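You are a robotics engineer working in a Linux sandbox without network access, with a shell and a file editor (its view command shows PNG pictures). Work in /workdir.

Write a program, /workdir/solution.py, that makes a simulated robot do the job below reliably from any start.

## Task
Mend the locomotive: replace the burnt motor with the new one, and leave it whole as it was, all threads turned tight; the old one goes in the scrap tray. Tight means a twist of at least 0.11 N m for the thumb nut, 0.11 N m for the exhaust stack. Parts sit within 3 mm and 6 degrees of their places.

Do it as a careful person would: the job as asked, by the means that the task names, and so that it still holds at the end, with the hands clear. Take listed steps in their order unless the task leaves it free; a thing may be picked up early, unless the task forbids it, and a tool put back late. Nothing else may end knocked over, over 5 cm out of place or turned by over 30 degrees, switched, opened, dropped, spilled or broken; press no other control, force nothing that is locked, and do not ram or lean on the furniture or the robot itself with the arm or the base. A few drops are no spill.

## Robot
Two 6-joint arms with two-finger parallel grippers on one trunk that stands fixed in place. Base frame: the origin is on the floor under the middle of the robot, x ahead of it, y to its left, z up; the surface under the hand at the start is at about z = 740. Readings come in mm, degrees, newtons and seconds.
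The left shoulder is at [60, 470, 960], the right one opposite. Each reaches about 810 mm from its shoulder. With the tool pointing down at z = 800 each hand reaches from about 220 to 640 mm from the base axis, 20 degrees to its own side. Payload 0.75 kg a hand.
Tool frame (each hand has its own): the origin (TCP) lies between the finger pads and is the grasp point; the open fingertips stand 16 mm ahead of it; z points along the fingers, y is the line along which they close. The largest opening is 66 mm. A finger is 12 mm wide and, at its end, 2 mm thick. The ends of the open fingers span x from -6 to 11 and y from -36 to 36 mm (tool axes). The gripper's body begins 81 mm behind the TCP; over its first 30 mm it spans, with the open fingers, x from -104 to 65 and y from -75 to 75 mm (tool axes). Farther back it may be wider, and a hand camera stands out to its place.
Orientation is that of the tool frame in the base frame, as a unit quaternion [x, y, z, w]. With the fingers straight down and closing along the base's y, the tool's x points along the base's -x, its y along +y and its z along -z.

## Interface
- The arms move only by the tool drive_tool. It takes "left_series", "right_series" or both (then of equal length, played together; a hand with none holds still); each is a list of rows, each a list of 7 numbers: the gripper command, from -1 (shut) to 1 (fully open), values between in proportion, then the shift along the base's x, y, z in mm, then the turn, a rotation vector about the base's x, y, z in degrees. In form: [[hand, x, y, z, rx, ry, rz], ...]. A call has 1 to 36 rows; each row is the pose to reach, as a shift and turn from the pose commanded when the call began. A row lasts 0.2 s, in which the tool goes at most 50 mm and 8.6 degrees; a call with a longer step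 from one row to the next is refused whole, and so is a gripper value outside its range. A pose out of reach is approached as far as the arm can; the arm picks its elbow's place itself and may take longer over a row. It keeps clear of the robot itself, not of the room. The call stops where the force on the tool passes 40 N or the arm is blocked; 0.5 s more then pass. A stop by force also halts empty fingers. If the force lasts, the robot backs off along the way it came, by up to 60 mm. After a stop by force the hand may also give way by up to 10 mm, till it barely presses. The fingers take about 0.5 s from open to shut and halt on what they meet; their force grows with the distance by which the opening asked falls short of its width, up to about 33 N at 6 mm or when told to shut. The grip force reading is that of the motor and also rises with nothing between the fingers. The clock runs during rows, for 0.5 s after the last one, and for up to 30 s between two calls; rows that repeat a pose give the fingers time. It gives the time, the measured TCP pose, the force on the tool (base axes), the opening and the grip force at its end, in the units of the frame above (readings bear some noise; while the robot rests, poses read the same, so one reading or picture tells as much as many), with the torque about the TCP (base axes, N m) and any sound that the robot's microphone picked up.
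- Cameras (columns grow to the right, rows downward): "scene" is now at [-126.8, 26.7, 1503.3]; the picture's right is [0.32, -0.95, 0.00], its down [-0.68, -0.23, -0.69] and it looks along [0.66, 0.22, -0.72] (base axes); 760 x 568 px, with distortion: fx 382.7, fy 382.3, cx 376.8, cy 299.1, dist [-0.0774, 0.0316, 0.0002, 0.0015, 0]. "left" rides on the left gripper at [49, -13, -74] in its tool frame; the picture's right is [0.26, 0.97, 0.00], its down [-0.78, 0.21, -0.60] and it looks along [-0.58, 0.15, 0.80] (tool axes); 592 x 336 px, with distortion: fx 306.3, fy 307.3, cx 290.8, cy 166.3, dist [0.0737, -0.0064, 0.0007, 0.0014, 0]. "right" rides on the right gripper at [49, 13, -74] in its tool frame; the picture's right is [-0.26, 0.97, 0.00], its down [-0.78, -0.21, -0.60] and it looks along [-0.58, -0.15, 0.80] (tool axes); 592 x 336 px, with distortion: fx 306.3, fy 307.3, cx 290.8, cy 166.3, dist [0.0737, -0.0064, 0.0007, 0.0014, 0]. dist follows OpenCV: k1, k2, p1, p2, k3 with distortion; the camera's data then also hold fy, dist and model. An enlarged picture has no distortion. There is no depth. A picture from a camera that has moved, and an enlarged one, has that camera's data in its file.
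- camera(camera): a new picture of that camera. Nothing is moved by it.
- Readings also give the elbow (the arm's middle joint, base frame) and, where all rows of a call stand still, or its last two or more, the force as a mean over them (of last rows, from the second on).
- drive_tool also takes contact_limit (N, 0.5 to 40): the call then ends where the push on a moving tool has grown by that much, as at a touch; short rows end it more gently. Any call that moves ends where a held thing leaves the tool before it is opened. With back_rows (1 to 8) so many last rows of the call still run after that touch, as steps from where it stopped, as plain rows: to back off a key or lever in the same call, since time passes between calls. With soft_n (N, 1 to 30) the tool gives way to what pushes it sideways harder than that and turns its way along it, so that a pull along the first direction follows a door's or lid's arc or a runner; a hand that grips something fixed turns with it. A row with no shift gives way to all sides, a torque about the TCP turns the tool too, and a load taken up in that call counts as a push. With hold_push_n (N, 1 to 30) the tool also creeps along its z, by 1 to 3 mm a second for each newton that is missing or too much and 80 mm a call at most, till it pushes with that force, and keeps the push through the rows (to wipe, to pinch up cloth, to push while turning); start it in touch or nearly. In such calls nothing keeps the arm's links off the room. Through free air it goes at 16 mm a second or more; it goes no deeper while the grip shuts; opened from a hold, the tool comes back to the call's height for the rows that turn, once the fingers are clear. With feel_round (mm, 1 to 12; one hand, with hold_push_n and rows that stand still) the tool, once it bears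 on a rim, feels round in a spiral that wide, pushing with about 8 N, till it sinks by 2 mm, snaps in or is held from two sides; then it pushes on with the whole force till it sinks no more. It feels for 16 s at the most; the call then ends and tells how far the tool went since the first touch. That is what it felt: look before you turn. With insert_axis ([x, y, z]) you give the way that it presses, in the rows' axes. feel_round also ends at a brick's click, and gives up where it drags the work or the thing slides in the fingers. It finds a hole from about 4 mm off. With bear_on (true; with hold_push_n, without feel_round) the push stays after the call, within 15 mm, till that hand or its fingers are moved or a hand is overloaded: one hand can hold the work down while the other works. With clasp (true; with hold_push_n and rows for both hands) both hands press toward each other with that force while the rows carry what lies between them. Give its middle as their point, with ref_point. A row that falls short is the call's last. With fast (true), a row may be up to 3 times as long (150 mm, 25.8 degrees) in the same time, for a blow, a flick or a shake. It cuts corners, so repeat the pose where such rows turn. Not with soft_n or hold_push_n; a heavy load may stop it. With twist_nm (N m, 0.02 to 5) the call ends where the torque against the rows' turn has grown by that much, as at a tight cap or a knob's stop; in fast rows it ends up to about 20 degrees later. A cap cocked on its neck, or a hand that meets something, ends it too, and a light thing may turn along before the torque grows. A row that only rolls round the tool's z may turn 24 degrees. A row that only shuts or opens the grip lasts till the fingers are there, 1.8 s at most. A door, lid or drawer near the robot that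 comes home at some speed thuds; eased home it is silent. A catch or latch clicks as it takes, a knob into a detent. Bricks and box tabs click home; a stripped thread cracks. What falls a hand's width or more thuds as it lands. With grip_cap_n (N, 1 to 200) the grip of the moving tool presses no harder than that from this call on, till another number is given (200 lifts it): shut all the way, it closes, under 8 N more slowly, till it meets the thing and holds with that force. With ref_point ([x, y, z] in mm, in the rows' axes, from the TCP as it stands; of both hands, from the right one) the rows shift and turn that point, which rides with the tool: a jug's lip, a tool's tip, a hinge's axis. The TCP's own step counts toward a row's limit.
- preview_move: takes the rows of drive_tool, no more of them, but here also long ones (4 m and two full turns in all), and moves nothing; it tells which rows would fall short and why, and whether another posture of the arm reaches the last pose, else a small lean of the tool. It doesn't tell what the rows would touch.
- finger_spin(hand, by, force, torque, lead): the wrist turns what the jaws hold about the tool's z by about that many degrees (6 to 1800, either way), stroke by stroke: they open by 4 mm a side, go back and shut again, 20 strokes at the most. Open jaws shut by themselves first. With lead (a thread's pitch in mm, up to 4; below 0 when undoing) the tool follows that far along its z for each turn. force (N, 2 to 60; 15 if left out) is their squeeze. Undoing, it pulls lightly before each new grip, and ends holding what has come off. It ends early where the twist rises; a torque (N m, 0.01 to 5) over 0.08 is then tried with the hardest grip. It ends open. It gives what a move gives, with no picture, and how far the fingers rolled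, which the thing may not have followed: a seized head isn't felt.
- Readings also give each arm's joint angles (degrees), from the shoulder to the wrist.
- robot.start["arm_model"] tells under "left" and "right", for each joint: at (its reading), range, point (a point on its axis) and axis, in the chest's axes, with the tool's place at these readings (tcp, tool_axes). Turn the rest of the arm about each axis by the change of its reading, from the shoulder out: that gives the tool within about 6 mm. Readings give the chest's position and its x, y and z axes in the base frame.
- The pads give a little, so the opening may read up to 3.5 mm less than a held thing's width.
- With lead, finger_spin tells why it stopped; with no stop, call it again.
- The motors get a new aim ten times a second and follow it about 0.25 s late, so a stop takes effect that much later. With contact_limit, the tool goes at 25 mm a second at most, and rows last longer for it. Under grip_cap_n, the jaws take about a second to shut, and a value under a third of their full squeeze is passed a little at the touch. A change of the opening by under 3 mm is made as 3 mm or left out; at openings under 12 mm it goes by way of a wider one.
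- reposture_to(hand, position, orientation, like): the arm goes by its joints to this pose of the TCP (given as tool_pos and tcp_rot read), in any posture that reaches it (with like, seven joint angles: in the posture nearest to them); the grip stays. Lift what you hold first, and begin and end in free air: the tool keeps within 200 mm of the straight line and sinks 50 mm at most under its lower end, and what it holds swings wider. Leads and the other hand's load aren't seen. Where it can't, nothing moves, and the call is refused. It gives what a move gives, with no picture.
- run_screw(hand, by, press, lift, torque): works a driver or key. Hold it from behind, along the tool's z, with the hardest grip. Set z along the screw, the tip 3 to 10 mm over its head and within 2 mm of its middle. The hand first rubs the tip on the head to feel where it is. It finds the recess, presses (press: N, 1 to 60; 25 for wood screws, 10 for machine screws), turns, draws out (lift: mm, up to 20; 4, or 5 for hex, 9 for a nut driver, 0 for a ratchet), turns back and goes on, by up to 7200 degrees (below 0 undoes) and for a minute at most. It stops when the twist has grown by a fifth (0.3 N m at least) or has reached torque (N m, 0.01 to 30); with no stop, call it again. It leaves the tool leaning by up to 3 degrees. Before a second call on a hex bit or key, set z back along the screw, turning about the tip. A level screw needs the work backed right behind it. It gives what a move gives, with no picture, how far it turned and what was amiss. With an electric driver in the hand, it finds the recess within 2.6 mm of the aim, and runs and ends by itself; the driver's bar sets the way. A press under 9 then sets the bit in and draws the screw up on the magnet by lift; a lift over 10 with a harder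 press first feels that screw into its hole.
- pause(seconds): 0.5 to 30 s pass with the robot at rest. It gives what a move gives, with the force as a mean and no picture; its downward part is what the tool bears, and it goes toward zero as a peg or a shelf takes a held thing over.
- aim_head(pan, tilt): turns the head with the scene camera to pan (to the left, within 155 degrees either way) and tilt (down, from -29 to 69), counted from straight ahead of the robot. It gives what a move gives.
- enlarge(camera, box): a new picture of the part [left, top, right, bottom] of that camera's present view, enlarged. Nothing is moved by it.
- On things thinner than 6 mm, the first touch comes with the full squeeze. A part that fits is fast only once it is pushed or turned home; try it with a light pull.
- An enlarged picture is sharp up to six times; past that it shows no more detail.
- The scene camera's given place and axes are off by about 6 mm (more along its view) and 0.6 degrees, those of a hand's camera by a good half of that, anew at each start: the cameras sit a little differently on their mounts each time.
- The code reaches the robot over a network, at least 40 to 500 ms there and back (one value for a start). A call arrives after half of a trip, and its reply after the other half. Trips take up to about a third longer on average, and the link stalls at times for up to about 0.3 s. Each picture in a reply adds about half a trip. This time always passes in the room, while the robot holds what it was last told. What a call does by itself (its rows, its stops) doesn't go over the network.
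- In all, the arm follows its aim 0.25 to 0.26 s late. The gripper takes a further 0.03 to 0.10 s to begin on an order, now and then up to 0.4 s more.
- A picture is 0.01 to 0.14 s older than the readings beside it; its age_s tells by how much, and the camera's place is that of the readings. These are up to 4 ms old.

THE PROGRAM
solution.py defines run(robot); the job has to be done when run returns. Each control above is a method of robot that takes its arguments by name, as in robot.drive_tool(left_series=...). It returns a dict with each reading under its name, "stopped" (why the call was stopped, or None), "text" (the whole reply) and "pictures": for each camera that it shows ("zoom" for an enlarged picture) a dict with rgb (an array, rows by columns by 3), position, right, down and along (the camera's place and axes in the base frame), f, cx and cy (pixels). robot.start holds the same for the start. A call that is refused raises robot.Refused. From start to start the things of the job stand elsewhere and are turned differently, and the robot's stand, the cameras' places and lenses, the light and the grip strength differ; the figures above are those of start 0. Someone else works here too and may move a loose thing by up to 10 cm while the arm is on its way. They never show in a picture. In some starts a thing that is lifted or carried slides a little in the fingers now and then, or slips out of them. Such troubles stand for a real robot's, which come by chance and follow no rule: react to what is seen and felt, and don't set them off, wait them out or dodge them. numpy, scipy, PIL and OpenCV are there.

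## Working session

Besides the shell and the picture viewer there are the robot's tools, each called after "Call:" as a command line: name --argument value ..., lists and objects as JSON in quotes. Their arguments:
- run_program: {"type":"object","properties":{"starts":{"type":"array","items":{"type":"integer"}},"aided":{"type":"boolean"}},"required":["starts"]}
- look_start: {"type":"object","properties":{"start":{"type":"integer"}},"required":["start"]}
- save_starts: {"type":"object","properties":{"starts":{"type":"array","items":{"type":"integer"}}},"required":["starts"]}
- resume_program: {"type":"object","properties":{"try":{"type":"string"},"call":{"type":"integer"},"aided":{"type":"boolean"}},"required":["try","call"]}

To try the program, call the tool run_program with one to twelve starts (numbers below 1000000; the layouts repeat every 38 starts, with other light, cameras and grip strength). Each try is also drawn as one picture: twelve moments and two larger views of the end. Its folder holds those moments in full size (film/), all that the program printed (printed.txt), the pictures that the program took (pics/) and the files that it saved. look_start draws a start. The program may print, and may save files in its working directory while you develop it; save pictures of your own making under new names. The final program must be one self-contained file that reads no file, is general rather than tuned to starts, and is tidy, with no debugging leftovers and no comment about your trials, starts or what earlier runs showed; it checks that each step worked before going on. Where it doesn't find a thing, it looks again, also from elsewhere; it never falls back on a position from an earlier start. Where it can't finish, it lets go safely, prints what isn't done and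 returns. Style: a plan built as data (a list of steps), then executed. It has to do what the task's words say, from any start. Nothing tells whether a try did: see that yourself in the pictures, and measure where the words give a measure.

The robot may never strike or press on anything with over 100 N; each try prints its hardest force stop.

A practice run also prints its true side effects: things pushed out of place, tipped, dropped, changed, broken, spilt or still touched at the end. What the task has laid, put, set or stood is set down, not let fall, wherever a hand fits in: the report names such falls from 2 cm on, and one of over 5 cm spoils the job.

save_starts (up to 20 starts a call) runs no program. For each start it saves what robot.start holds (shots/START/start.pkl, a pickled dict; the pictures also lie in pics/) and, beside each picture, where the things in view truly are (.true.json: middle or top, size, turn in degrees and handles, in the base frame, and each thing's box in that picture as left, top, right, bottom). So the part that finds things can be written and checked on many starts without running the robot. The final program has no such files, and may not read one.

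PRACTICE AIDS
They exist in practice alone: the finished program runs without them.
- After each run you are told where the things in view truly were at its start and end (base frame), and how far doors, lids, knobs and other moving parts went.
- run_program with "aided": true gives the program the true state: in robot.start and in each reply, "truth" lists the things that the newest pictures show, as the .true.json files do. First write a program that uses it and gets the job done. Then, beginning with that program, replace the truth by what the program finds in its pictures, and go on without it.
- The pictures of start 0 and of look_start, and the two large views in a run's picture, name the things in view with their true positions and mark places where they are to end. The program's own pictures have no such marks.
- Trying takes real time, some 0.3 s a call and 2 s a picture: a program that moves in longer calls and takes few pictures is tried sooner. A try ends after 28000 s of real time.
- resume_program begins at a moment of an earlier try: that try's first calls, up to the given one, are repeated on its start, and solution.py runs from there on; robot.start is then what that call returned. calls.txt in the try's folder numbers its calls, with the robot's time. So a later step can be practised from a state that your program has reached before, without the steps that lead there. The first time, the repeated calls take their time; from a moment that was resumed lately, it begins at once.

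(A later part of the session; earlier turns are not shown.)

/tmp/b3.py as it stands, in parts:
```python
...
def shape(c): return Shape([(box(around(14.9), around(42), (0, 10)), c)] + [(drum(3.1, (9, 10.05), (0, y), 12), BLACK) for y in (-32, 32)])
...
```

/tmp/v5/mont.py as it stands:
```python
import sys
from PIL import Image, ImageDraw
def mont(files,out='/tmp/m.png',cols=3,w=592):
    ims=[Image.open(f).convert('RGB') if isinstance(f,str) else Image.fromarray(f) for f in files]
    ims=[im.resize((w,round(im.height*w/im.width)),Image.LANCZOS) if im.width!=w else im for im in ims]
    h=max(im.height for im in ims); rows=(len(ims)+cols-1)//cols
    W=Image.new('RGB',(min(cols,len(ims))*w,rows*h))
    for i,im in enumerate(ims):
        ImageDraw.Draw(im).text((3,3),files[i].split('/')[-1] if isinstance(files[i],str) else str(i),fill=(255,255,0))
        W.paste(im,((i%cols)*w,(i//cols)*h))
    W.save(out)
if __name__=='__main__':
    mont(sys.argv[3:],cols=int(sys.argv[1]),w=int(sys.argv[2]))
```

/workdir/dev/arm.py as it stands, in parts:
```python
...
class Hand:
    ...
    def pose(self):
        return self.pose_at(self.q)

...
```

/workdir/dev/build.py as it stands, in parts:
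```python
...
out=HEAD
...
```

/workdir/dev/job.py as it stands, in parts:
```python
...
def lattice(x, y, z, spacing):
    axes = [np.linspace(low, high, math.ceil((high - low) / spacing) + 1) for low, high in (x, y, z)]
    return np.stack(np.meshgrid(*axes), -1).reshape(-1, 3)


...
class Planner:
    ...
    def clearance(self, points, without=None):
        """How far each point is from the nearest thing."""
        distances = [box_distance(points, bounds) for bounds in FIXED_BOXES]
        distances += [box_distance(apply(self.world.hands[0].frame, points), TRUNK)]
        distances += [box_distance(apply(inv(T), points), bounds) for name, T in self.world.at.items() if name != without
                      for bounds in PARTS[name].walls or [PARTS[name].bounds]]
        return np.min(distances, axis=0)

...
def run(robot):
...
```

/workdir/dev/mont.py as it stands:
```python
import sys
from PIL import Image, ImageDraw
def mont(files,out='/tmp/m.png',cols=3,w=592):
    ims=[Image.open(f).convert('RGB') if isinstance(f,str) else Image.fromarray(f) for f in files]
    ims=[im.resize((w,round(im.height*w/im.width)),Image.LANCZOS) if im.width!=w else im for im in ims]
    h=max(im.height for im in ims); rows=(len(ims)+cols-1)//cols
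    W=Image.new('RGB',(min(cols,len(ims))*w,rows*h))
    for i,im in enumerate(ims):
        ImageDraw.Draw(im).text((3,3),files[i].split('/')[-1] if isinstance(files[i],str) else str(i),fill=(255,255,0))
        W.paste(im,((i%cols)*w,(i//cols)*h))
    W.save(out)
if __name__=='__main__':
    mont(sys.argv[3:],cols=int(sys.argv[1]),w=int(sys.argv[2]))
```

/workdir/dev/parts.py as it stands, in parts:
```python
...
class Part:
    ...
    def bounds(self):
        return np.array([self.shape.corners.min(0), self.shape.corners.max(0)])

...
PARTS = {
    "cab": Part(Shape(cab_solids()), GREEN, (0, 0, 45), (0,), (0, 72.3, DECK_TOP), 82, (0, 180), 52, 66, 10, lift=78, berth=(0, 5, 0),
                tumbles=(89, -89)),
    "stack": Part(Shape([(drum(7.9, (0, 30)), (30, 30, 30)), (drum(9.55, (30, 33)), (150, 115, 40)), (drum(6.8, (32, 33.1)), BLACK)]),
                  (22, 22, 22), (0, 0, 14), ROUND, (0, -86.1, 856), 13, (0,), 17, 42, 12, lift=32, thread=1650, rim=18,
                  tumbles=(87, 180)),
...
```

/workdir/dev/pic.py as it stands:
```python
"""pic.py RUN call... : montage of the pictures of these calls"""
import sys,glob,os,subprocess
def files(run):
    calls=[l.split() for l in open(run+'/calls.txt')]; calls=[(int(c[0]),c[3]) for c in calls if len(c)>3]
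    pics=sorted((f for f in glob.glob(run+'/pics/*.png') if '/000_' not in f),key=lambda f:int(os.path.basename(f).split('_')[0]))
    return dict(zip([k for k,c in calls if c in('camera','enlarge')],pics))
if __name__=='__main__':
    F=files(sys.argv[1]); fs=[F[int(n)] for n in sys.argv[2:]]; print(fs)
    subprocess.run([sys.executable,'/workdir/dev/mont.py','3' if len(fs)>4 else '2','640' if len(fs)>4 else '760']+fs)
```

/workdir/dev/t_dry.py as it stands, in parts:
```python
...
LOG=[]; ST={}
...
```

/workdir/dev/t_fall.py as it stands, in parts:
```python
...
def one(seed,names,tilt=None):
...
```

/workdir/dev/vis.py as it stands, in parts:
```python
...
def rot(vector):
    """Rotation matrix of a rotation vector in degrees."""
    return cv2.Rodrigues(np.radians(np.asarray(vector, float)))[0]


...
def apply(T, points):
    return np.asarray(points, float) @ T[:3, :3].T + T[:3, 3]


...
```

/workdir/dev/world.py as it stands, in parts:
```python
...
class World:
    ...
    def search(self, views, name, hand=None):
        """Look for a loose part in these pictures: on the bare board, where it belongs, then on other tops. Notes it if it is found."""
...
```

View /tmp/m.png

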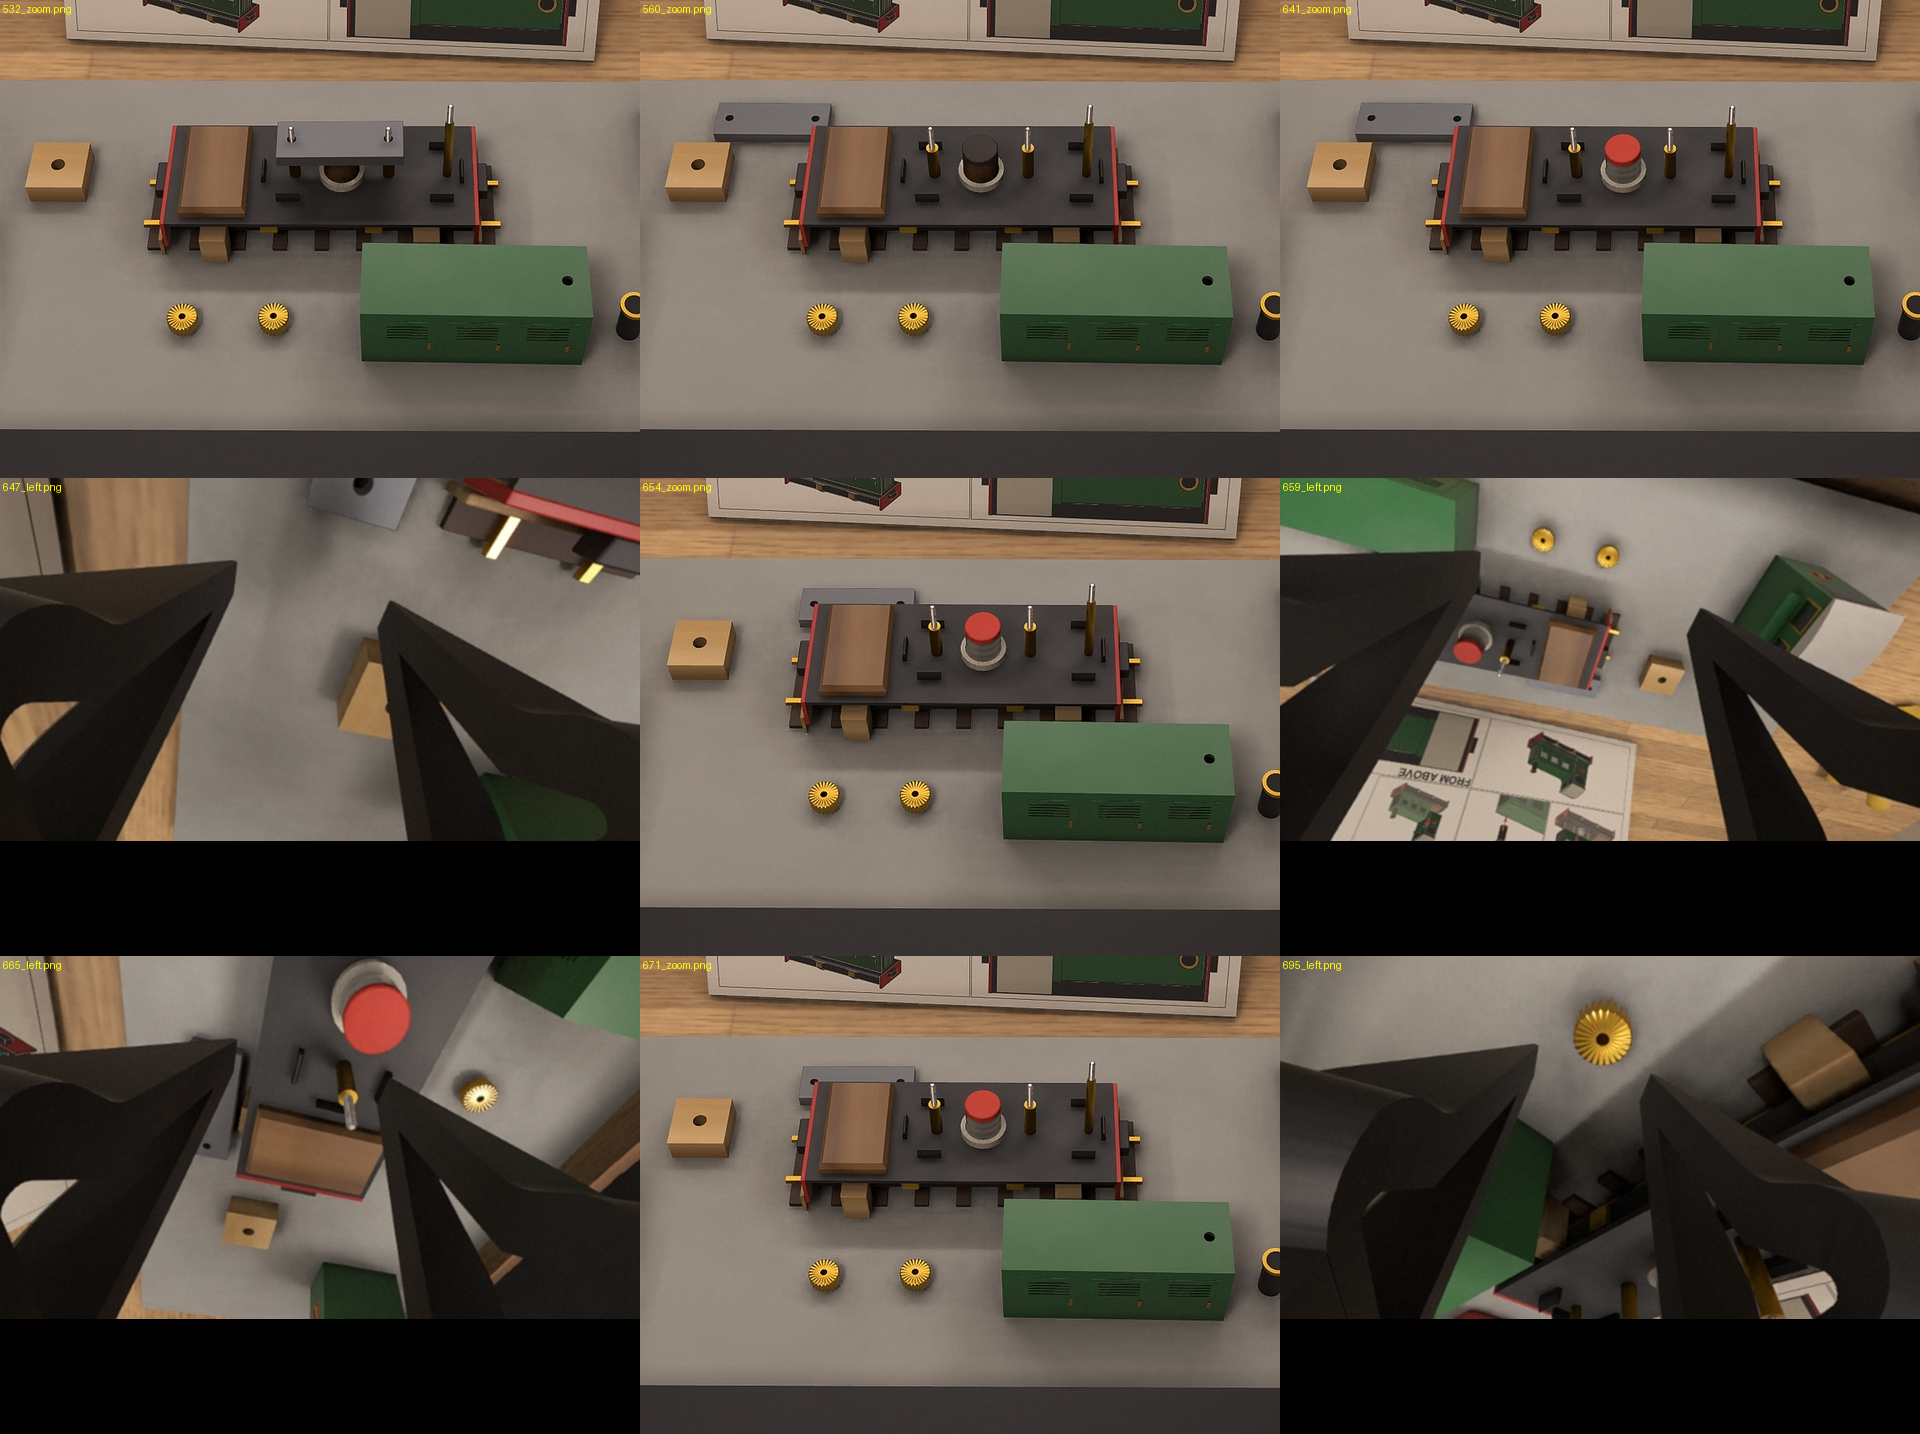

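```bash
cd /workdir; python - <<'EOF'
import sys; sys.path.insert(0,'dev')
from pic import files
import subprocess
fs=[]; gs=[]
for s in (30,31,32,33,34,36,37,219,58):
    F=files('runs/062_start%d'%s); z=[v for k,v in sorted(F.items()) if 'zoom' in v]
    fs.append(z[-4])
print(fs)
subprocess.run([sys.executable,'dev/mont.py','3','600']+fs)
EOF
python - <<'EOF'
import glob,re
for f in sorted(glob.glob('/workdir/runs/05[2-9]_start*/out.txt')+glob.glob('/workdir/runs/060_start*/out.txt')):
    seq=[]
    for l in open(f):
        if 'shut gap' in l: seq=[]
        m=re.search(r'rolled to .* M (\S+)',l)
        if m: seq.append(m.group(1)[1:] if m.group(1)[0]=='0' else m.group(1))
        m=re.search(r'The (.*) took a twist of (\S+)',l)
        if m: print(f.split('/')[-2],m.group(1)[:5],m.group(2),' '.join(seq))
EOF
```

```text
['runs/062_start30/pics/1360_zoom.png', 'runs/062_start31/pics/1359_zoom.png', 'runs/062_start32/pics/1431_zoom.png', 'runs/062_start33/pics/1473_zoom.png', 'runs/062_start34/pics/1428_zoom.png', 'runs/062_start36/pics/1248_zoom.png', 'runs/062_start37/pics/1295_zoom.png', 'runs/062_start219/pics/1517_zoom.png', 'runs/062_start58/pics/1518_zoom.png']
055_start20 front 0.27 .39
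055_start20 rear  0.29 .30 .39
055_start22 front 0.29 .40
055_start22 rear  0.26 .39
055_start22 stack 0.23 .15 .25 .27 .32
055_start26 front 0.21 .30
055_start26 rear  0.21 .09 .05 .24 .32
055_start26 stack 0.23 .35
059_start20 front 0.23 .28 .34
059_start20 rear  0.22 .34
059_start20 stack 0.17 .27 .22 .17
059_start22 front 0.38 .23 .20 .15 .29 .51
059_start22 rear  0.21 .23 .21 .26 .24 .21 .26 .25 .24 .26 .27 .22 .08 .27 .32 .30 .34
059_start22 stack 0.26 .19 .16 .13 .22 .35
059_start23 front 0.21 .33
059_start23 rear  0.29 .28 .41
059_start23 stack 0.21 .18 .22 .26 .32 .26 .21
059_start29 front 0.22 .34
059_start29 rear  0.26 .21 .19 .14 .40
059_start29 stack 0.22 .23 .30
059_start4 front 0.30 .24 .31 .30 .43
059_start4 rear  0.24 .28 .26 .29 .30 .33 .35
059_start4 stack 0.23 .22 .15 .18 .35
060_start38 stack 0.26 .25 .19 .25 .33 .38
060_start76 stack 0.22 .20 .18 .18 .29 .34
```

View /tmp/m.png

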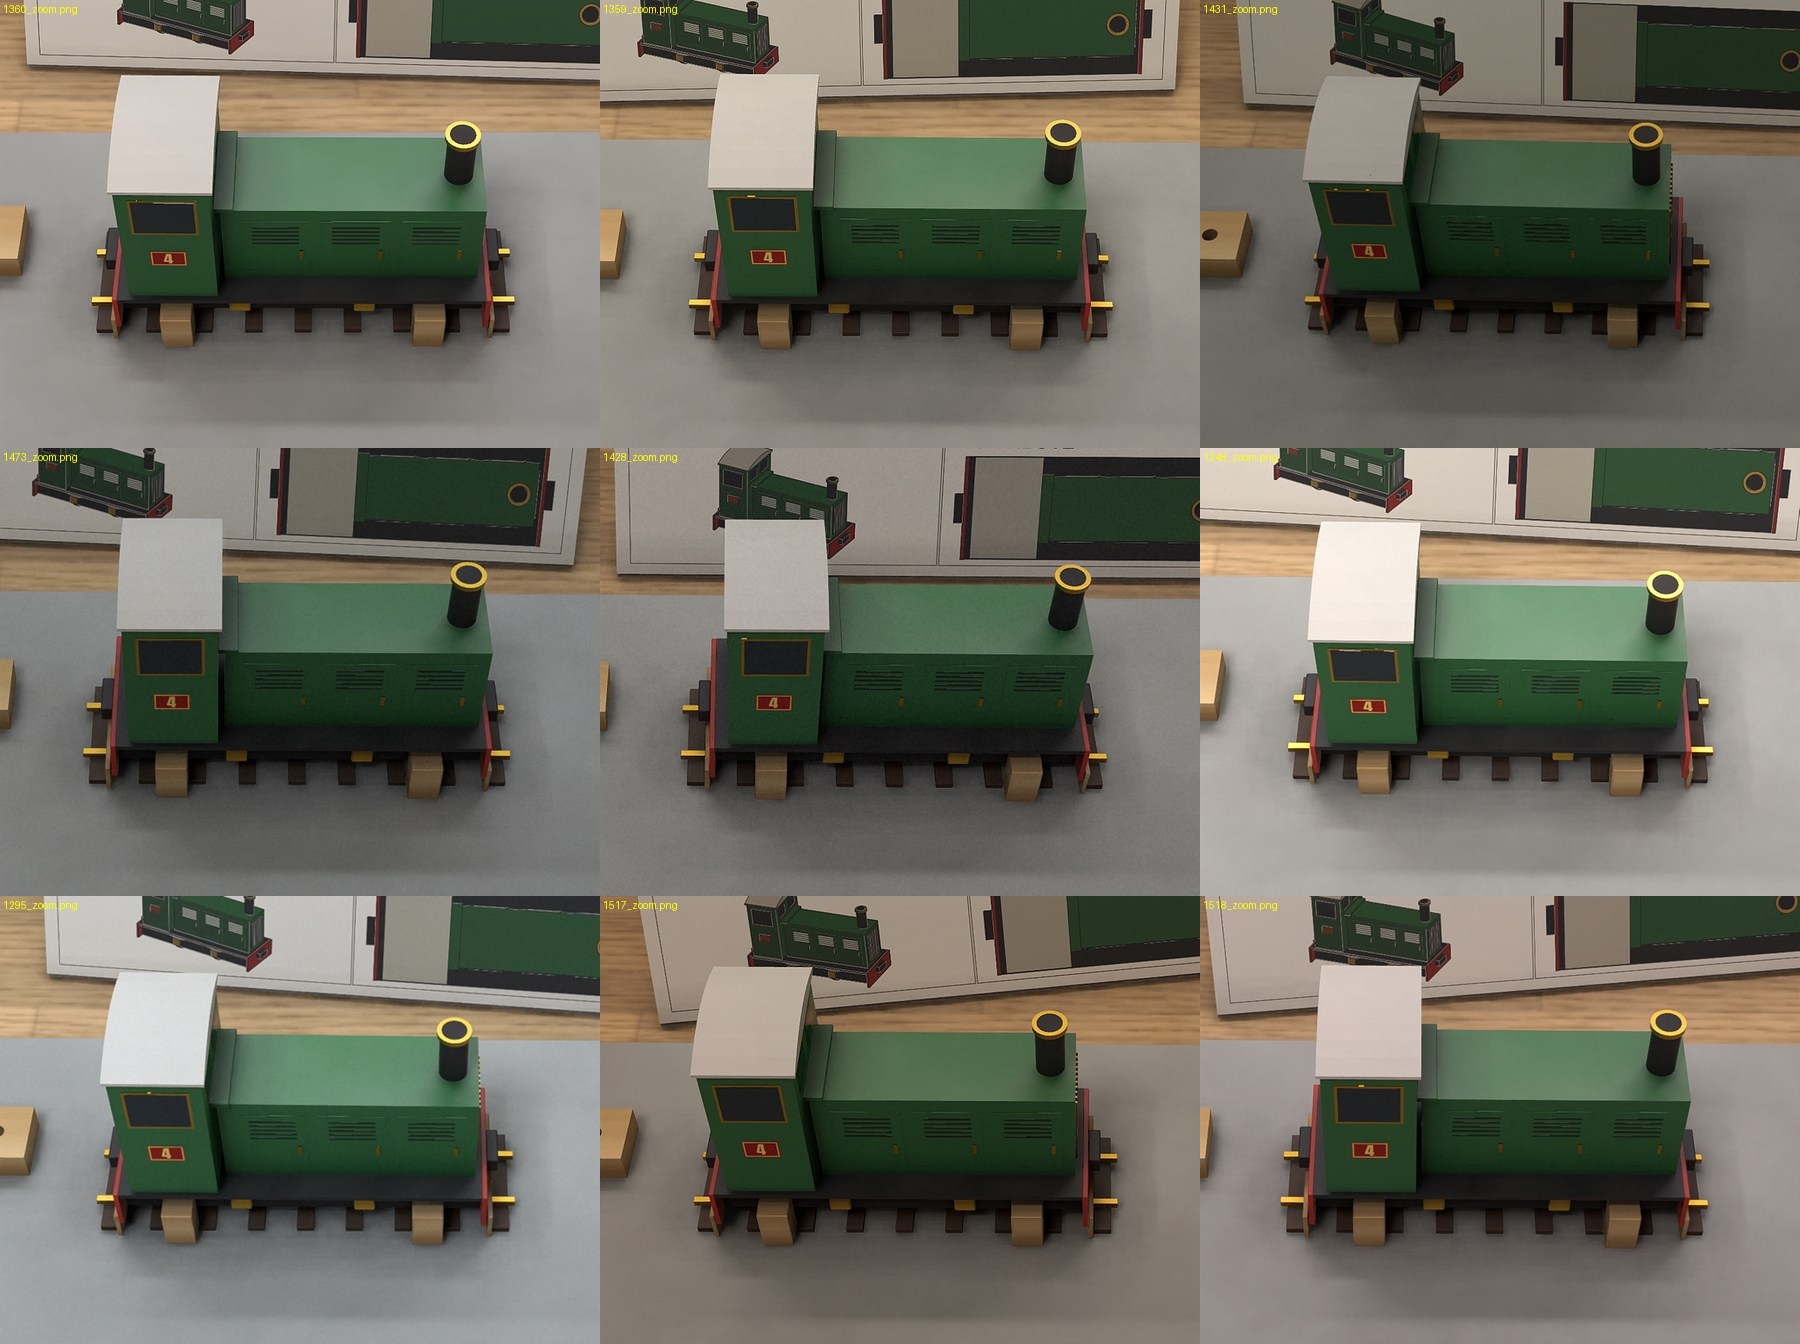

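```bash
cd /workdir; cat > dev/sol_noise.py <<'EOF'
import numpy as np
def run(robot):
    for s in (0.5,2,6):
        v=np.array([robot.pause(seconds=s)['left_moment'] for _ in range(10)]); print('pause',s,v.mean(0).round(3),v.std(0).round(3))
    for n in (1,6):
        v=np.array([robot.drive_tool(left_series=[[1,0,0,0,0,0,0]]*n)['left_moment'] for _ in range(10)]); print('still',n,v.mean(0).round(3),v.std(0).round(3))
    r=robot.drive_tool(left_series=[[1,0,0,0,0,0,5]]); print(r['left_moment'],[robot.pause(seconds=0.5)['left_moment'][2] for _ in range(8)])
    r=robot.drive_tool(left_series=[[1,0,0,0,0,0,-5]]); print(r['left_moment'],[robot.pause(seconds=0.5)['left_moment'][2] for _ in range(8)])
    r=robot.pause(seconds=2); print(r['text'][:900]); print(list(r))
EOF
cp dev/sol_noise.py solution.py
```

```text
(no output)
```

Call:
run_program --starts '[30,58]' --aided true

```text
start 30: the program ran to its end; ended at 155 s after 69 calls; force stops 0; side effects: none; picture: runs/063_start30/film.png
truly, at the start (base frame, mm): new motor middle [465.0, 213.0, 774.0], turned 161.0 degrees; engine bonnet middle [385.0, -23.0, 825.0], turned -90.0 degrees; locomotive cab middle [385.0, 73.0, 846.0], turned -90.0 degrees; exhaust stack middle [385.0, -81.0, 872.0], turned -90.0 degrees; scrap tray top [435.0, -285.0, 756.0], turned 90.0 degrees; locomotive chassis middle [385.0, 5.0, 814.0], turned -90.0 degrees; locomotive project board middle [350.0, 5.0, 760.0], turned -90.0 degrees; scrap tray middle [435.0, -285.0, 763.0], turned -90.0 degrees; locomotive leaflet middle [660.0, -19.0, 873.0], turned -92.0 degrees
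truly, at the end (base frame, mm): new motor middle [465.0, 213.0, 774.0], turned 161.0 degrees; engine bonnet middle [385.0, -23.0, 825.0], turned -90.0 degrees; locomotive cab middle [385.0, 73.0, 846.0], turned -90.0 degrees; exhaust stack middle [385.0, -81.0, 872.0], turned -90.0 degrees; scrap tray top [435.0, -285.0, 756.0], turned 90.0 degrees; locomotive chassis middle [385.0, 5.0, 814.0], turned -90.0 degrees; locomotive project board middle [350.0, 5.0, 760.0], turned -90.0 degrees; scrap tray middle [435.0, -285.0, 763.0], turned -90.0 degrees; locomotive leaflet middle [660.0, -19.0, 873.0], turned -92.0 degrees
pause 0.5 [-0.034 -0.075  0.   ] [0.024 0.019 0.02 ]
pause 2 [-0.021 -0.044 -0.001] [0.027 0.023 0.023]
pause 6 [ 0.004 -0.006  0.002] [0.015 0.026 0.022]
still 1 [-0.003  0.006 -0.001] [0.022 0.016 0.025]
still 6 [ 0.011 -0.003 -0.004] [0.026 0.017 0.012]
[-0.01, 0.02, -0.07] [-0.09, -0.1, -0.07, -0.1, -0.1, -0.1, -0.05, -0.08]
[0.02, -0.05, 0.09] [0.1, 0.09, 0.07, 0.1, 0.05, 0.09, -0.04, 0.0]
time: 154.8
left_tool_pos: [321.9, 148.0, 1060.6]
left_tcp_rot: [0.0, 1.0, 0.009, -0.008]
left_contact_force: [0.6, 0.5, -0.1]
left_mean force: [0.04, 0.64, -0.77]
left_moment: [-0.08, 0.03, -0.04]
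left_finger_gap: 66.1
left_grasp_force: 0.1
left_joint angles: [50.8, 12.0, 0.0, 74.4, 0.1, 95.0, 50.8]
left_elbow: [135.7, 377.0, 1240.9]
right_tool_pos: [265.5, -115.0, 1070.7]
right_tcp_rot: [-0.003, 1.0, -0.008, -0.004]
right_contact_force: [0.1, -0.2, 0.0]
right_mean force: [0.19, 0.16, -0.01]
right_moment: [0.02, 0.03, 0.06]
right_finger_gap: 66.1
right_grasp_force: 0.0
right_joint angles: [60.0, 10.9, 0.0, 73.9, 0.0, 96.3, 59.7]
right_elbow: [117.9, -370.2, 1243.0]
chest position: [-0.1, -0.1, 959.9]
chest axes: [[1.0, 0.0, 0.0], [0.0, 1.0, 0.0], [0.0, 0.0, 1.0]]
head pan, tilt: [11.5, 40.2]
['stopped', 'text', 'time', 'left_tool_pos', 'left_tcp_rot', 'left_contact_force', 'left_mean force', 'left_moment', 'left_finger_gap', 'left_grasp_force', 'left_joint angles', 'left_elbow', 'right_tool_pos', 'right_tcp_rot', 'right_contact_force', 'right_mean force', 'right_moment', 'right_finger_gap', 'right_grasp_force', 'right_joint angles', 'right_elbow', 'chest position', 'chest axes', 'head pan, tilt', 'truth', 'pictures']

start 58: the program ran to its end; ended at 161 s after 69 calls; force stops 0; side effects: none; picture: runs/063_start58/film.png
truly, at the start (base frame, mm): new motor middle [433.0, 200.0, 774.0], turned -167.0 degrees; engine bonnet middle [485.0, -73.0, 825.0], turned -90.0 degrees; locomotive cab middle [485.0, 23.0, 846.0], turned -90.0 degrees; exhaust stack middle [485.0, -131.0, 872.0], turned -90.0 degrees; scrap tray top [535.0, -335.0, 756.0], turned 90.0 degrees; locomotive chassis middle [485.0, -45.0, 814.0], turned -90.0 degrees; locomotive project board middle [450.0, -45.0, 760.0], turned -90.0 degrees; scrap tray middle [535.0, -335.0, 763.0], turned -90.0 degrees; locomotive leaflet middle [755.0, -65.0, 873.0],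 turned -83.0 degrees
truly, at the end (base frame, mm): new motor middle [433.0, 200.0, 774.0], turned -167.0 degrees; engine bonnet middle [485.0, -73.0, 825.0], turned -90.0 degrees; locomotive cab middle [485.0, 23.0, 846.0], turned -90.0 degrees; exhaust stack middle [485.0, -131.0, 872.0], turned -90.0 degrees; scrap tray top [535.0, -335.0, 756.0], turned 90.0 degrees; locomotive chassis middle [485.0, -45.0, 814.0], turned -90.0 degrees; locomotive project board middle [450.0, -45.0, 760.0], turned -90.0 degrees; scrap tray middle [535.0, -335.0, 763.0], turned -90.0 degrees; locomotive leaflet middle [755.0, -65.0, 873.0], turned -83.0 degrees
pause 0.5 [-0.043 -0.065  0.003] [0.021 0.03  0.024]
pause 2 [-0.018 -0.037  0.007] [0.015 0.028 0.022]
pause 6 [ 0.025 -0.008  0.006] [0.022 0.019 0.024]
still 1 [ 0.009  0.004 -0.004] [0.014 0.022 0.012]
still 6 [ 0.02   0.008 -0.001] [0.024 0.017 0.025]
[-0.05, 0.0, -0.1] [-0.09, -0.09, -0.1, -0.09, -0.1, -0.09, -0.05, -0.09]
[-0.07, -0.04, 0.12] [0.08, 0.11, 0.07, 0.09, 0.13, 0.08, 0.11, 0.07]
time: 161.0
left_tool_pos: [270.3, 104.9, 1081.9]
left_tcp_rot: [-0.002, 1.0, 0.01, -0.007]
left_contact_force: [-0.4, 1.9, -1.1]
left_mean force: [-0.77, 0.9, -0.98]
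left_moment: [-0.04, -0.05, 0.08]
left_finger_gap: 65.9
left_grasp_force: 0.1
left_joint angles: [60.0, 13.9, 0.0, 67.6, 0.1, 100.0, 60.2]
left_elbow: [125.0, 358.0, 1237.0]
right_tool_pos: [368.8, -194.3, 1007.5]
right_tcp_rot: [-0.003, 1.0, -0.005, -0.007]
right_contact_force: [-0.2, 0.0, 0.0]
right_mean force: [0.0, 0.05, -0.22]
right_moment: [0.0, -0.03, 0.02]
right_finger_gap: 65.9
right_grasp_force: 0.0
right_joint angles: [41.7, 11.8, 0.0, 84.8, 0.1, 84.4, 41.3]
right_elbow: [149.0, -390.0, 1241.9]
chest position: [-0.1, -0.1, 960.0]
chest axes: [[1.0, 0.0, 0.0], [0.0, 1.0, 0.0], [0.0, 0.0, 1.0]]
head pan, tilt: [-3.2, 51.0]
['stopped', 'text', 'time', 'left_tool_pos', 'left_tcp_rot', 'left_contact_force', 'left_mean force', 'left_moment', 'left_finger_gap', 'left_grasp_force', 'left_joint angles', 'left_elbow', 'right_tool_pos', 'right_tcp_rot', 'right_contact_force', 'right_mean force', 'right_moment', 'right_finger_gap', 'right_grasp_force', 'right_joint angles', 'right_elbow', 'chest position', 'chest axes', 'head pan, tilt', 'truth', 'pictures']
```

```bash
cd /workdir; cp dev/solution_v9.py solution.py; cat dev/t_plan.py dev/t_fall.py dev/t_moved.py
```

```text
"""offline: plan the whole job for each known layout"""
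from off import *
import json, glob
def world_for(n):
    M=Mender(Fake(n)); tr={t['name']:t for f in glob.glob('/workdir/shots/%d/pics/*.true.json'%n) for t in (lambda d: d if isinstance(d,list) else d.get('things',d))(json.load(open(f))) if 'centre' in t}
    C=next(np.add(tr[k]['centre'],d) for k,d in (('locomotive chassis',0),('engine bonnet',(0,28,0)),('scrap tray',(-50,290,0)),('locomotive project board',(35,0,0)),('locomotive cab',(0,-68,0))) if k in tr)*(1.,1,0)
    for h in M.hands: h.frame=pose(C); h.q=h.joints_for(M.rest_pose(h))
    w=M.world; w.at['tray']=pose((50,-290,752)); m=tr.get('new motor',{'centre':C+(0,250,774),'tilt':0}); c=np.array(m['centre'])-C
    w.at['new motor']=pose((c[0],c[1],752)) if m['tilt']<45 else pose(c,rot((0,0,m['yaw']))@rot((0,90,0)))@pose((0,0,-22.5))
    return M,C
def tell(r):
    h,g,a,b=r.hand,r.grasp,r.start,r.end; return '%s%+d(%d,%d)'%(h.name[0],round(math.degrees(math.atan2(-(g[:3,:3].T@(0,0,1))[0],-g[2,2])*-1)),h.joints_for(a@g)[5],h.joints_for(b@g)[5])
def plan_all(M):
    w,p=M.world,M.planner; out=[]
    try:
      for act,name in PLAN[1:]:
        part=PARTS[name]; k=act.__name__; s=''; t=time.time()
        if k=='set_aside' and part.thread:
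            h,g=p.screwing(name); end=p.spot_for(h,name,rolled(g,-STROKE)); s='%s~%.1f'%(h.name[0],np.degrees(np.arccos(min(1,-g[2,2]))))
        else:
            sp=p.spots(name) if k=='set_aside' else [w.at['tray']@pose((0,0,4))] if k=='scrap' else [pose(part.place)]
            f=(lambda T:p.onto_stud(name,T)) if k=='screw_on' else (lambda T:p.into_tray(name,T)) if k=='scrap' else (lambda T:p.transfer(name,T,sp))
            for _ in range(5):
                r=p.next_move(name,f)
                if p.care<1: s+='CARE%.1f '%p.care
                if not r.prepares: break
                w.at[r.name]=r.end; s+='VIA '+r.name[:2]+tell(r)+'@%d,%d t%d '%(*r.end[:2,3],tilt_of(r.end)); r=None
            s+=tell(r) if k!='screw_on' else ''; end=r.end
        if k=='set_aside': s+='@%d,%d'%tuple(end[:2,3])+('LYING' if end[2,2]<.9 else '')
        (w.fitted.discard if k in('scrap','set_aside') else w.fitted.add)(name); k=='scrap' and w.scrapped.add(name)
        if time.time()-t>3: s+=' [%.0fs]'%(time.time()-t)
        w.at[name]=end; out.append(name[:2]+' '+s) if s else 0
    except Exception as e: out.append('FAIL %s %s %r'%(name,s,e))
    return ' | '.join(out)
if __name__=='__main__':
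  for n in map(int,sys.argv[1:]):
    M,C=world_for(n); t=time.time(); s=plan_all(M)
    print(n,C[:2],'%.0fs'%(time.time()-t),s,flush=True)
"""offline: dry run of one step after its part has fallen: t_fall.py SEED N name[,name] [tilt]"""
import t_dry as D
from t_dry import *
def upto(M,k):
    w,p=M.world,M.planner
    for act,name in PLAN[1:k]:
        a=act.__name__; part=PARTS[name]
        if a=='set_aside':
            if part.thread: h,g=p.screwing(name); end=p.spot_for(h,name,rolled(g,-STROKE))
            else: sp=p.spots(name); end=p.next_move(name,lambda T:p.transfer(name,T,sp)).end
            w.fitted.discard(name)
        elif a=='scrap': end=w.at['tray']@pose((0,0,4)); w.fitted.discard(name); w.scrapped.add(name)
        else: end=pose(part.place); w.fitted.add(name)
        w.at[name]=end
def one(seed,names,tilt=None):
    rng=np.random.default_rng(seed); n=rng.integers(30); name=rng.choice(names); part=PARTS[name]
    M,C=world_for(n); D.M=M; D.VIEWS={k:View(M.hands[0].robot.start['pictures'][k]) for k in ('left','right')}
    for h in M.hands: h.torque=0; h.last_view=D.VIEWS[h.name]
    k=[i for i,(a,x) in enumerate(PLAN) if x==name][-1]; upto(M,k); LOG.clear(); ST.clear(); CUR[0]=name
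    keep=part.tumbles
    if tilt is not None: part.tumbles=(tilt,)
    tumble(rng,name); part.tumbles=keep; t=time.time(); ok='ok  '
    try: PLAN[k][0](M,name); M.rest()
    except Exception as e: ok='FAIL'; LOG.append('%r %s'%(e,[f.name for f in traceback.extract_tb(e.__traceback__)][-3:]))
    print(ok,seed,n,C[:2],'%.0fs'%(time.time()-t),list(dict.fromkeys(LOG)),flush=True); return M
if __name__=='__main__':
    for s in range(int(sys.argv[1]),int(sys.argv[1])+int(sys.argv[2])): one(s,sys.argv[3].replace('_',' ').split(','),int(sys.argv[4]) if len(sys.argv)>4 else None)
"""offline: pretend that each loose part was somewhere else, and search for it in the tiles of a checkpoint"""
from off import *
import glob, os
from dbg import load
def tiles_at(run,n):
    calls=[l.split() for l in open(run+'/calls.txt')]; calls=[(int(c[0]),c[3]) for c in calls if len(c)>3]
    pics=sorted((f for f in glob.glob(run+'/pics/*.png') if '/000_' not in f),key=lambda f:int(os.path.basename(f).split('_')[0]))
    shots=[(k,c) for k,c in calls if c in('camera','enlarge')]; file=dict(zip([k for k,c in shots],pics))
    return [load(file[n-k]) for k in (2,1,0)]
rng=np.random.default_rng(1)
for run in sys.argv[1:]:
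    f=run+'/s6.pkl'; n=pickle.load(open(f,'rb'))['n']; M=restore(f); w=M.world; V=tiles_at(run,n)
    for v in V: v.pose=w.scene.pose
    w.tiles=V; w.refuted=[]; w.last_tiles={}; w.scrapped=set()
    for name in sorted(w.loose&set(w.at)):
        T=w.at.pop(name); w.last_seen[name]=pose((*rng.uniform(-70,70,2),0))@T; t=time.time()
        ok=w.search(V,name); s0=w.confirm(V[0 if abs(T[1,3])<115 else 1 if T[1,3]<0 else 2],name,T)[0]
        d=offset(T,w.at[name]) if ok else None
        good=ok and np.linalg.norm(d[:3])<4 and abs(tilt_of(T)-tilt_of(w.at[name]))<5 and (len(PARTS[name].likeness)>1 or abs(d[5])<5)
        print(run[-7:],name,'%.0fs'%(time.time()-t),'ok' if good else 'BAD %s'%d,'s%.2f'%s0,T[:2,3],flush=True); w.at[name]=T
```

```bash
cd /workdir/dev; cat > t_shift.py <<'EOF'
"""offline: dry run of one step after somebody has shifted its part: t_shift.py SEED N name[,name]"""
import t_fall as F, t_dry as D
from t_dry import *
def shift(rng,name):
    w,p,part=D.M.world,D.M.planner,PARTS[name]; T0=w.at[name]
    for _ in range(999):
        T=pose(rot((0,0,rng.uniform(0,360)))@(rng.uniform(40,100),0,0))@T0; c=apply(T,part.shape.corners)
        if c[:,0].min()>-190 and c[:,0].max()<120 and np.abs(c[:,1]).max()<380 and p.clearance(apply(T,lattice(*part.bounds.T,8))*(1,1,0)+(0,0,765),name).min()>5: break
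    w.at[name]=T; LOG.append('SHIFTED %s %d,%d>%d,%d'%(name,*T0[:2,3],*T[:2,3]))
F.tumble=shift
if __name__=='__main__':
    for s in (map(int,sys.argv[1].split(',')) if ',' in sys.argv[1] else range(int(sys.argv[1]),int(sys.argv[1])+int(sys.argv[2]))): F.one(s,sys.argv[3].replace('_',' ').split(','))
EOF
export OMP_NUM_THREADS=1; N=cab,bonnet,stack,rear_nut,front_nut,ballast,new_motor; (timeout 200 python t_shift.py 0 70 $N > /tmp/a.txt 2>&1 & timeout 200 python t_shift.py 70 70 $N > /tmp/b.txt 2>&1; wait); cat /tmp/a.txt /tmp/b.txt > /tmp/shift0.txt; wc -l /tmp/shift0.txt; grep -E "FAIL|c0\.|HIT" /tmp/shift0.txt | cut -c1-260; grep -c via /tmp/shift0.txt
```

```text
140 /tmp/shift0.txt
FAIL 5 20 [485. -45.] 2s ['SHIFTED ballast -101,-44>-75,-110', 'via st r+0(19,-12) t0>0 c1.0', 'via re r+0(-28,26) t0>0 c1.0', 'via bo r+0(-59,-64) t0>0 c1.0', "Trouble('no hand has the room or the reach') ['nm', 'next_move', 'first_of']"]
FAIL 20 26 [385. 105.] 0s ['SHIFTED bonnet -92,59>-138,70', "Trouble('no hand has the room or the reach') ['nm', 'next_move', 'first_of']"]
FAIL 25 15 [385. -45.] 0s ['SHIFTED bonnet -92,-103>-120,-73', "Trouble('no hand has the room or the reach') ['nm', 'next_move', 'first_of']"]
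ok   28 19 [385.  55.] 1s ['SHIFTED ballast 75,146>88,88', 'ba l+0(127,142) t0>0 c0.6']
FAIL 32 26 [385. 105.] 0s ['SHIFTED bonnet -92,59>-149,32', "Trouble('no hand has the room or the reach') ['nm', 'next_move', 'first_of']"]
FAIL 40 16 [385.  55.] 0s ['SHIFTED ballast 75,146>69,100', "Trouble('no hand has the room or the reach') ['nm', 'next_move', 'first_of']"]
FAIL 42 2 [435. -95.] 0s ['SHIFTED ballast 75,-176>85,-103', "Trouble('no hand has the room or the reach') ['nm', 'next_move', 'first_of']"]
FAIL 50 23 [435. -95.] 2s ['SHIFTED ballast 75,-176>76,-109', 'via re r+0(27,157) t0>0 c1.0', "Trouble('no hand has the room or the reach') ['nm', 'next_move', 'first_of']"]
ok   52 28 [385.  55.] 4s ['SHIFTED front nut -94,29>-157,-2', 'via fr l-6(-118,-127) t0>0 c0.6']
FAIL 54 9 [385.   5.] 1s ['SHIFTED bonnet -92,-103>-137,-108', 'via st r+0(-40,11) t0>0 c1.0', "Trouble('no hand has the room or the reach') ['nm', 'next_move', 'first_of']"]
ok   68 14 [385. -95.] 3s ['SHIFTED rear nut 38,-178>-30,-249', 'via re r-12(-141,-57) t0>0 c0.6']
FAIL 71 28 [385.  55.] 0s ['SHIFTED bonnet -92,-103>-135,-61', "Trouble('no hand has the room or the reach') ['nm', 'next_move', 'first_of']"]
FAIL 75 19 [385.  55.] 0s ['SHIFTED bonnet -92,-103>-131,-49', "Trouble('no hand has the room or the reach') ['nm', 'next_move', 'first_of']"]
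FAIL 76 16 [385.  55.] 0s ['SHIFTED ballast 75,146>66,102', "Trouble('no hand has the room or the reach') ['nm', 'next_move', 'first_of']"]
FAIL 84 19 [385.  55.] 0s ['SHIFTED ballast 75,146>67,68', "Trouble('no hand has the room or the reach') ['nm', 'next_move', 'first_of']"]
ok   88 15 [385. -45.] 1s ['SHIFTED bonnet -92,-103>-113,-54', 'bo r+0(-29,-39) t0>0 c0.6']
FAIL 91 22 [385.  55.] 0s ['SHIFTED bonnet -92,-103>-116,-16', "Trouble('no hand has the room or the reach') ['nm', 'next_move', 'first_of']"]
FAIL 94 1 [435.  55.] 0s ['SHIFTED bonnet -136,44>-79,61', "Trouble('no hand has the room or the reach') ['nm', 'next_move', 'first_of']"]
FAIL 111 14 [385. -95.] 0s ['SHIFTED bonnet -92,59>-139,-12', "Trouble('no hand has the room or the reach') ['nm', 'next_move', 'first_of']"]
FAIL 114 4 [435. -45.] 3s ['SHIFTED ballast -101,-58>-71,-7', 'via re r+0(0,15) t0>0 c1.0', 'via fr l+0(0,-2) t0>0 c1.0', 'via st r+0(-5,-122) t0>0 c1.0', "Trouble('no hand has the room or the reach') ['nm', 'next_move', 'first_of']"]
35
```

Call:
save_starts --starts '[30,31,32,33,34,35,36,37]'

```text
shots/30: start.pkl, pics/000_scene.true.json, pics/000_right.true.json, pics/000_left.true.json
shots/31: start.pkl, pics/000_scene.true.json, pics/000_right.true.json, pics/000_left.true.json
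shots/32: start.pkl, pics/000_scene.true.json, pics/000_right.true.json, pics/000_left.true.json
shots/33: start.pkl, pics/000_scene.true.json, pics/000_right.true.json, pics/000_left.true.json
shots/34: start.pkl, pics/000_scene.true.json, pics/000_right.true.json, pics/000_left.true.json
shots/35: start.pkl, pics/000_scene.true.json, pics/000_right.true.json, pics/000_left.true.json
shots/36: start.pkl, pics/000_scene.true.json, pics/000_right.true.json, pics/000_left.true.json
shots/37: start.pkl, pics/000_scene.true.json, pics/000_right.true.json, pics/000_left.true.json
```

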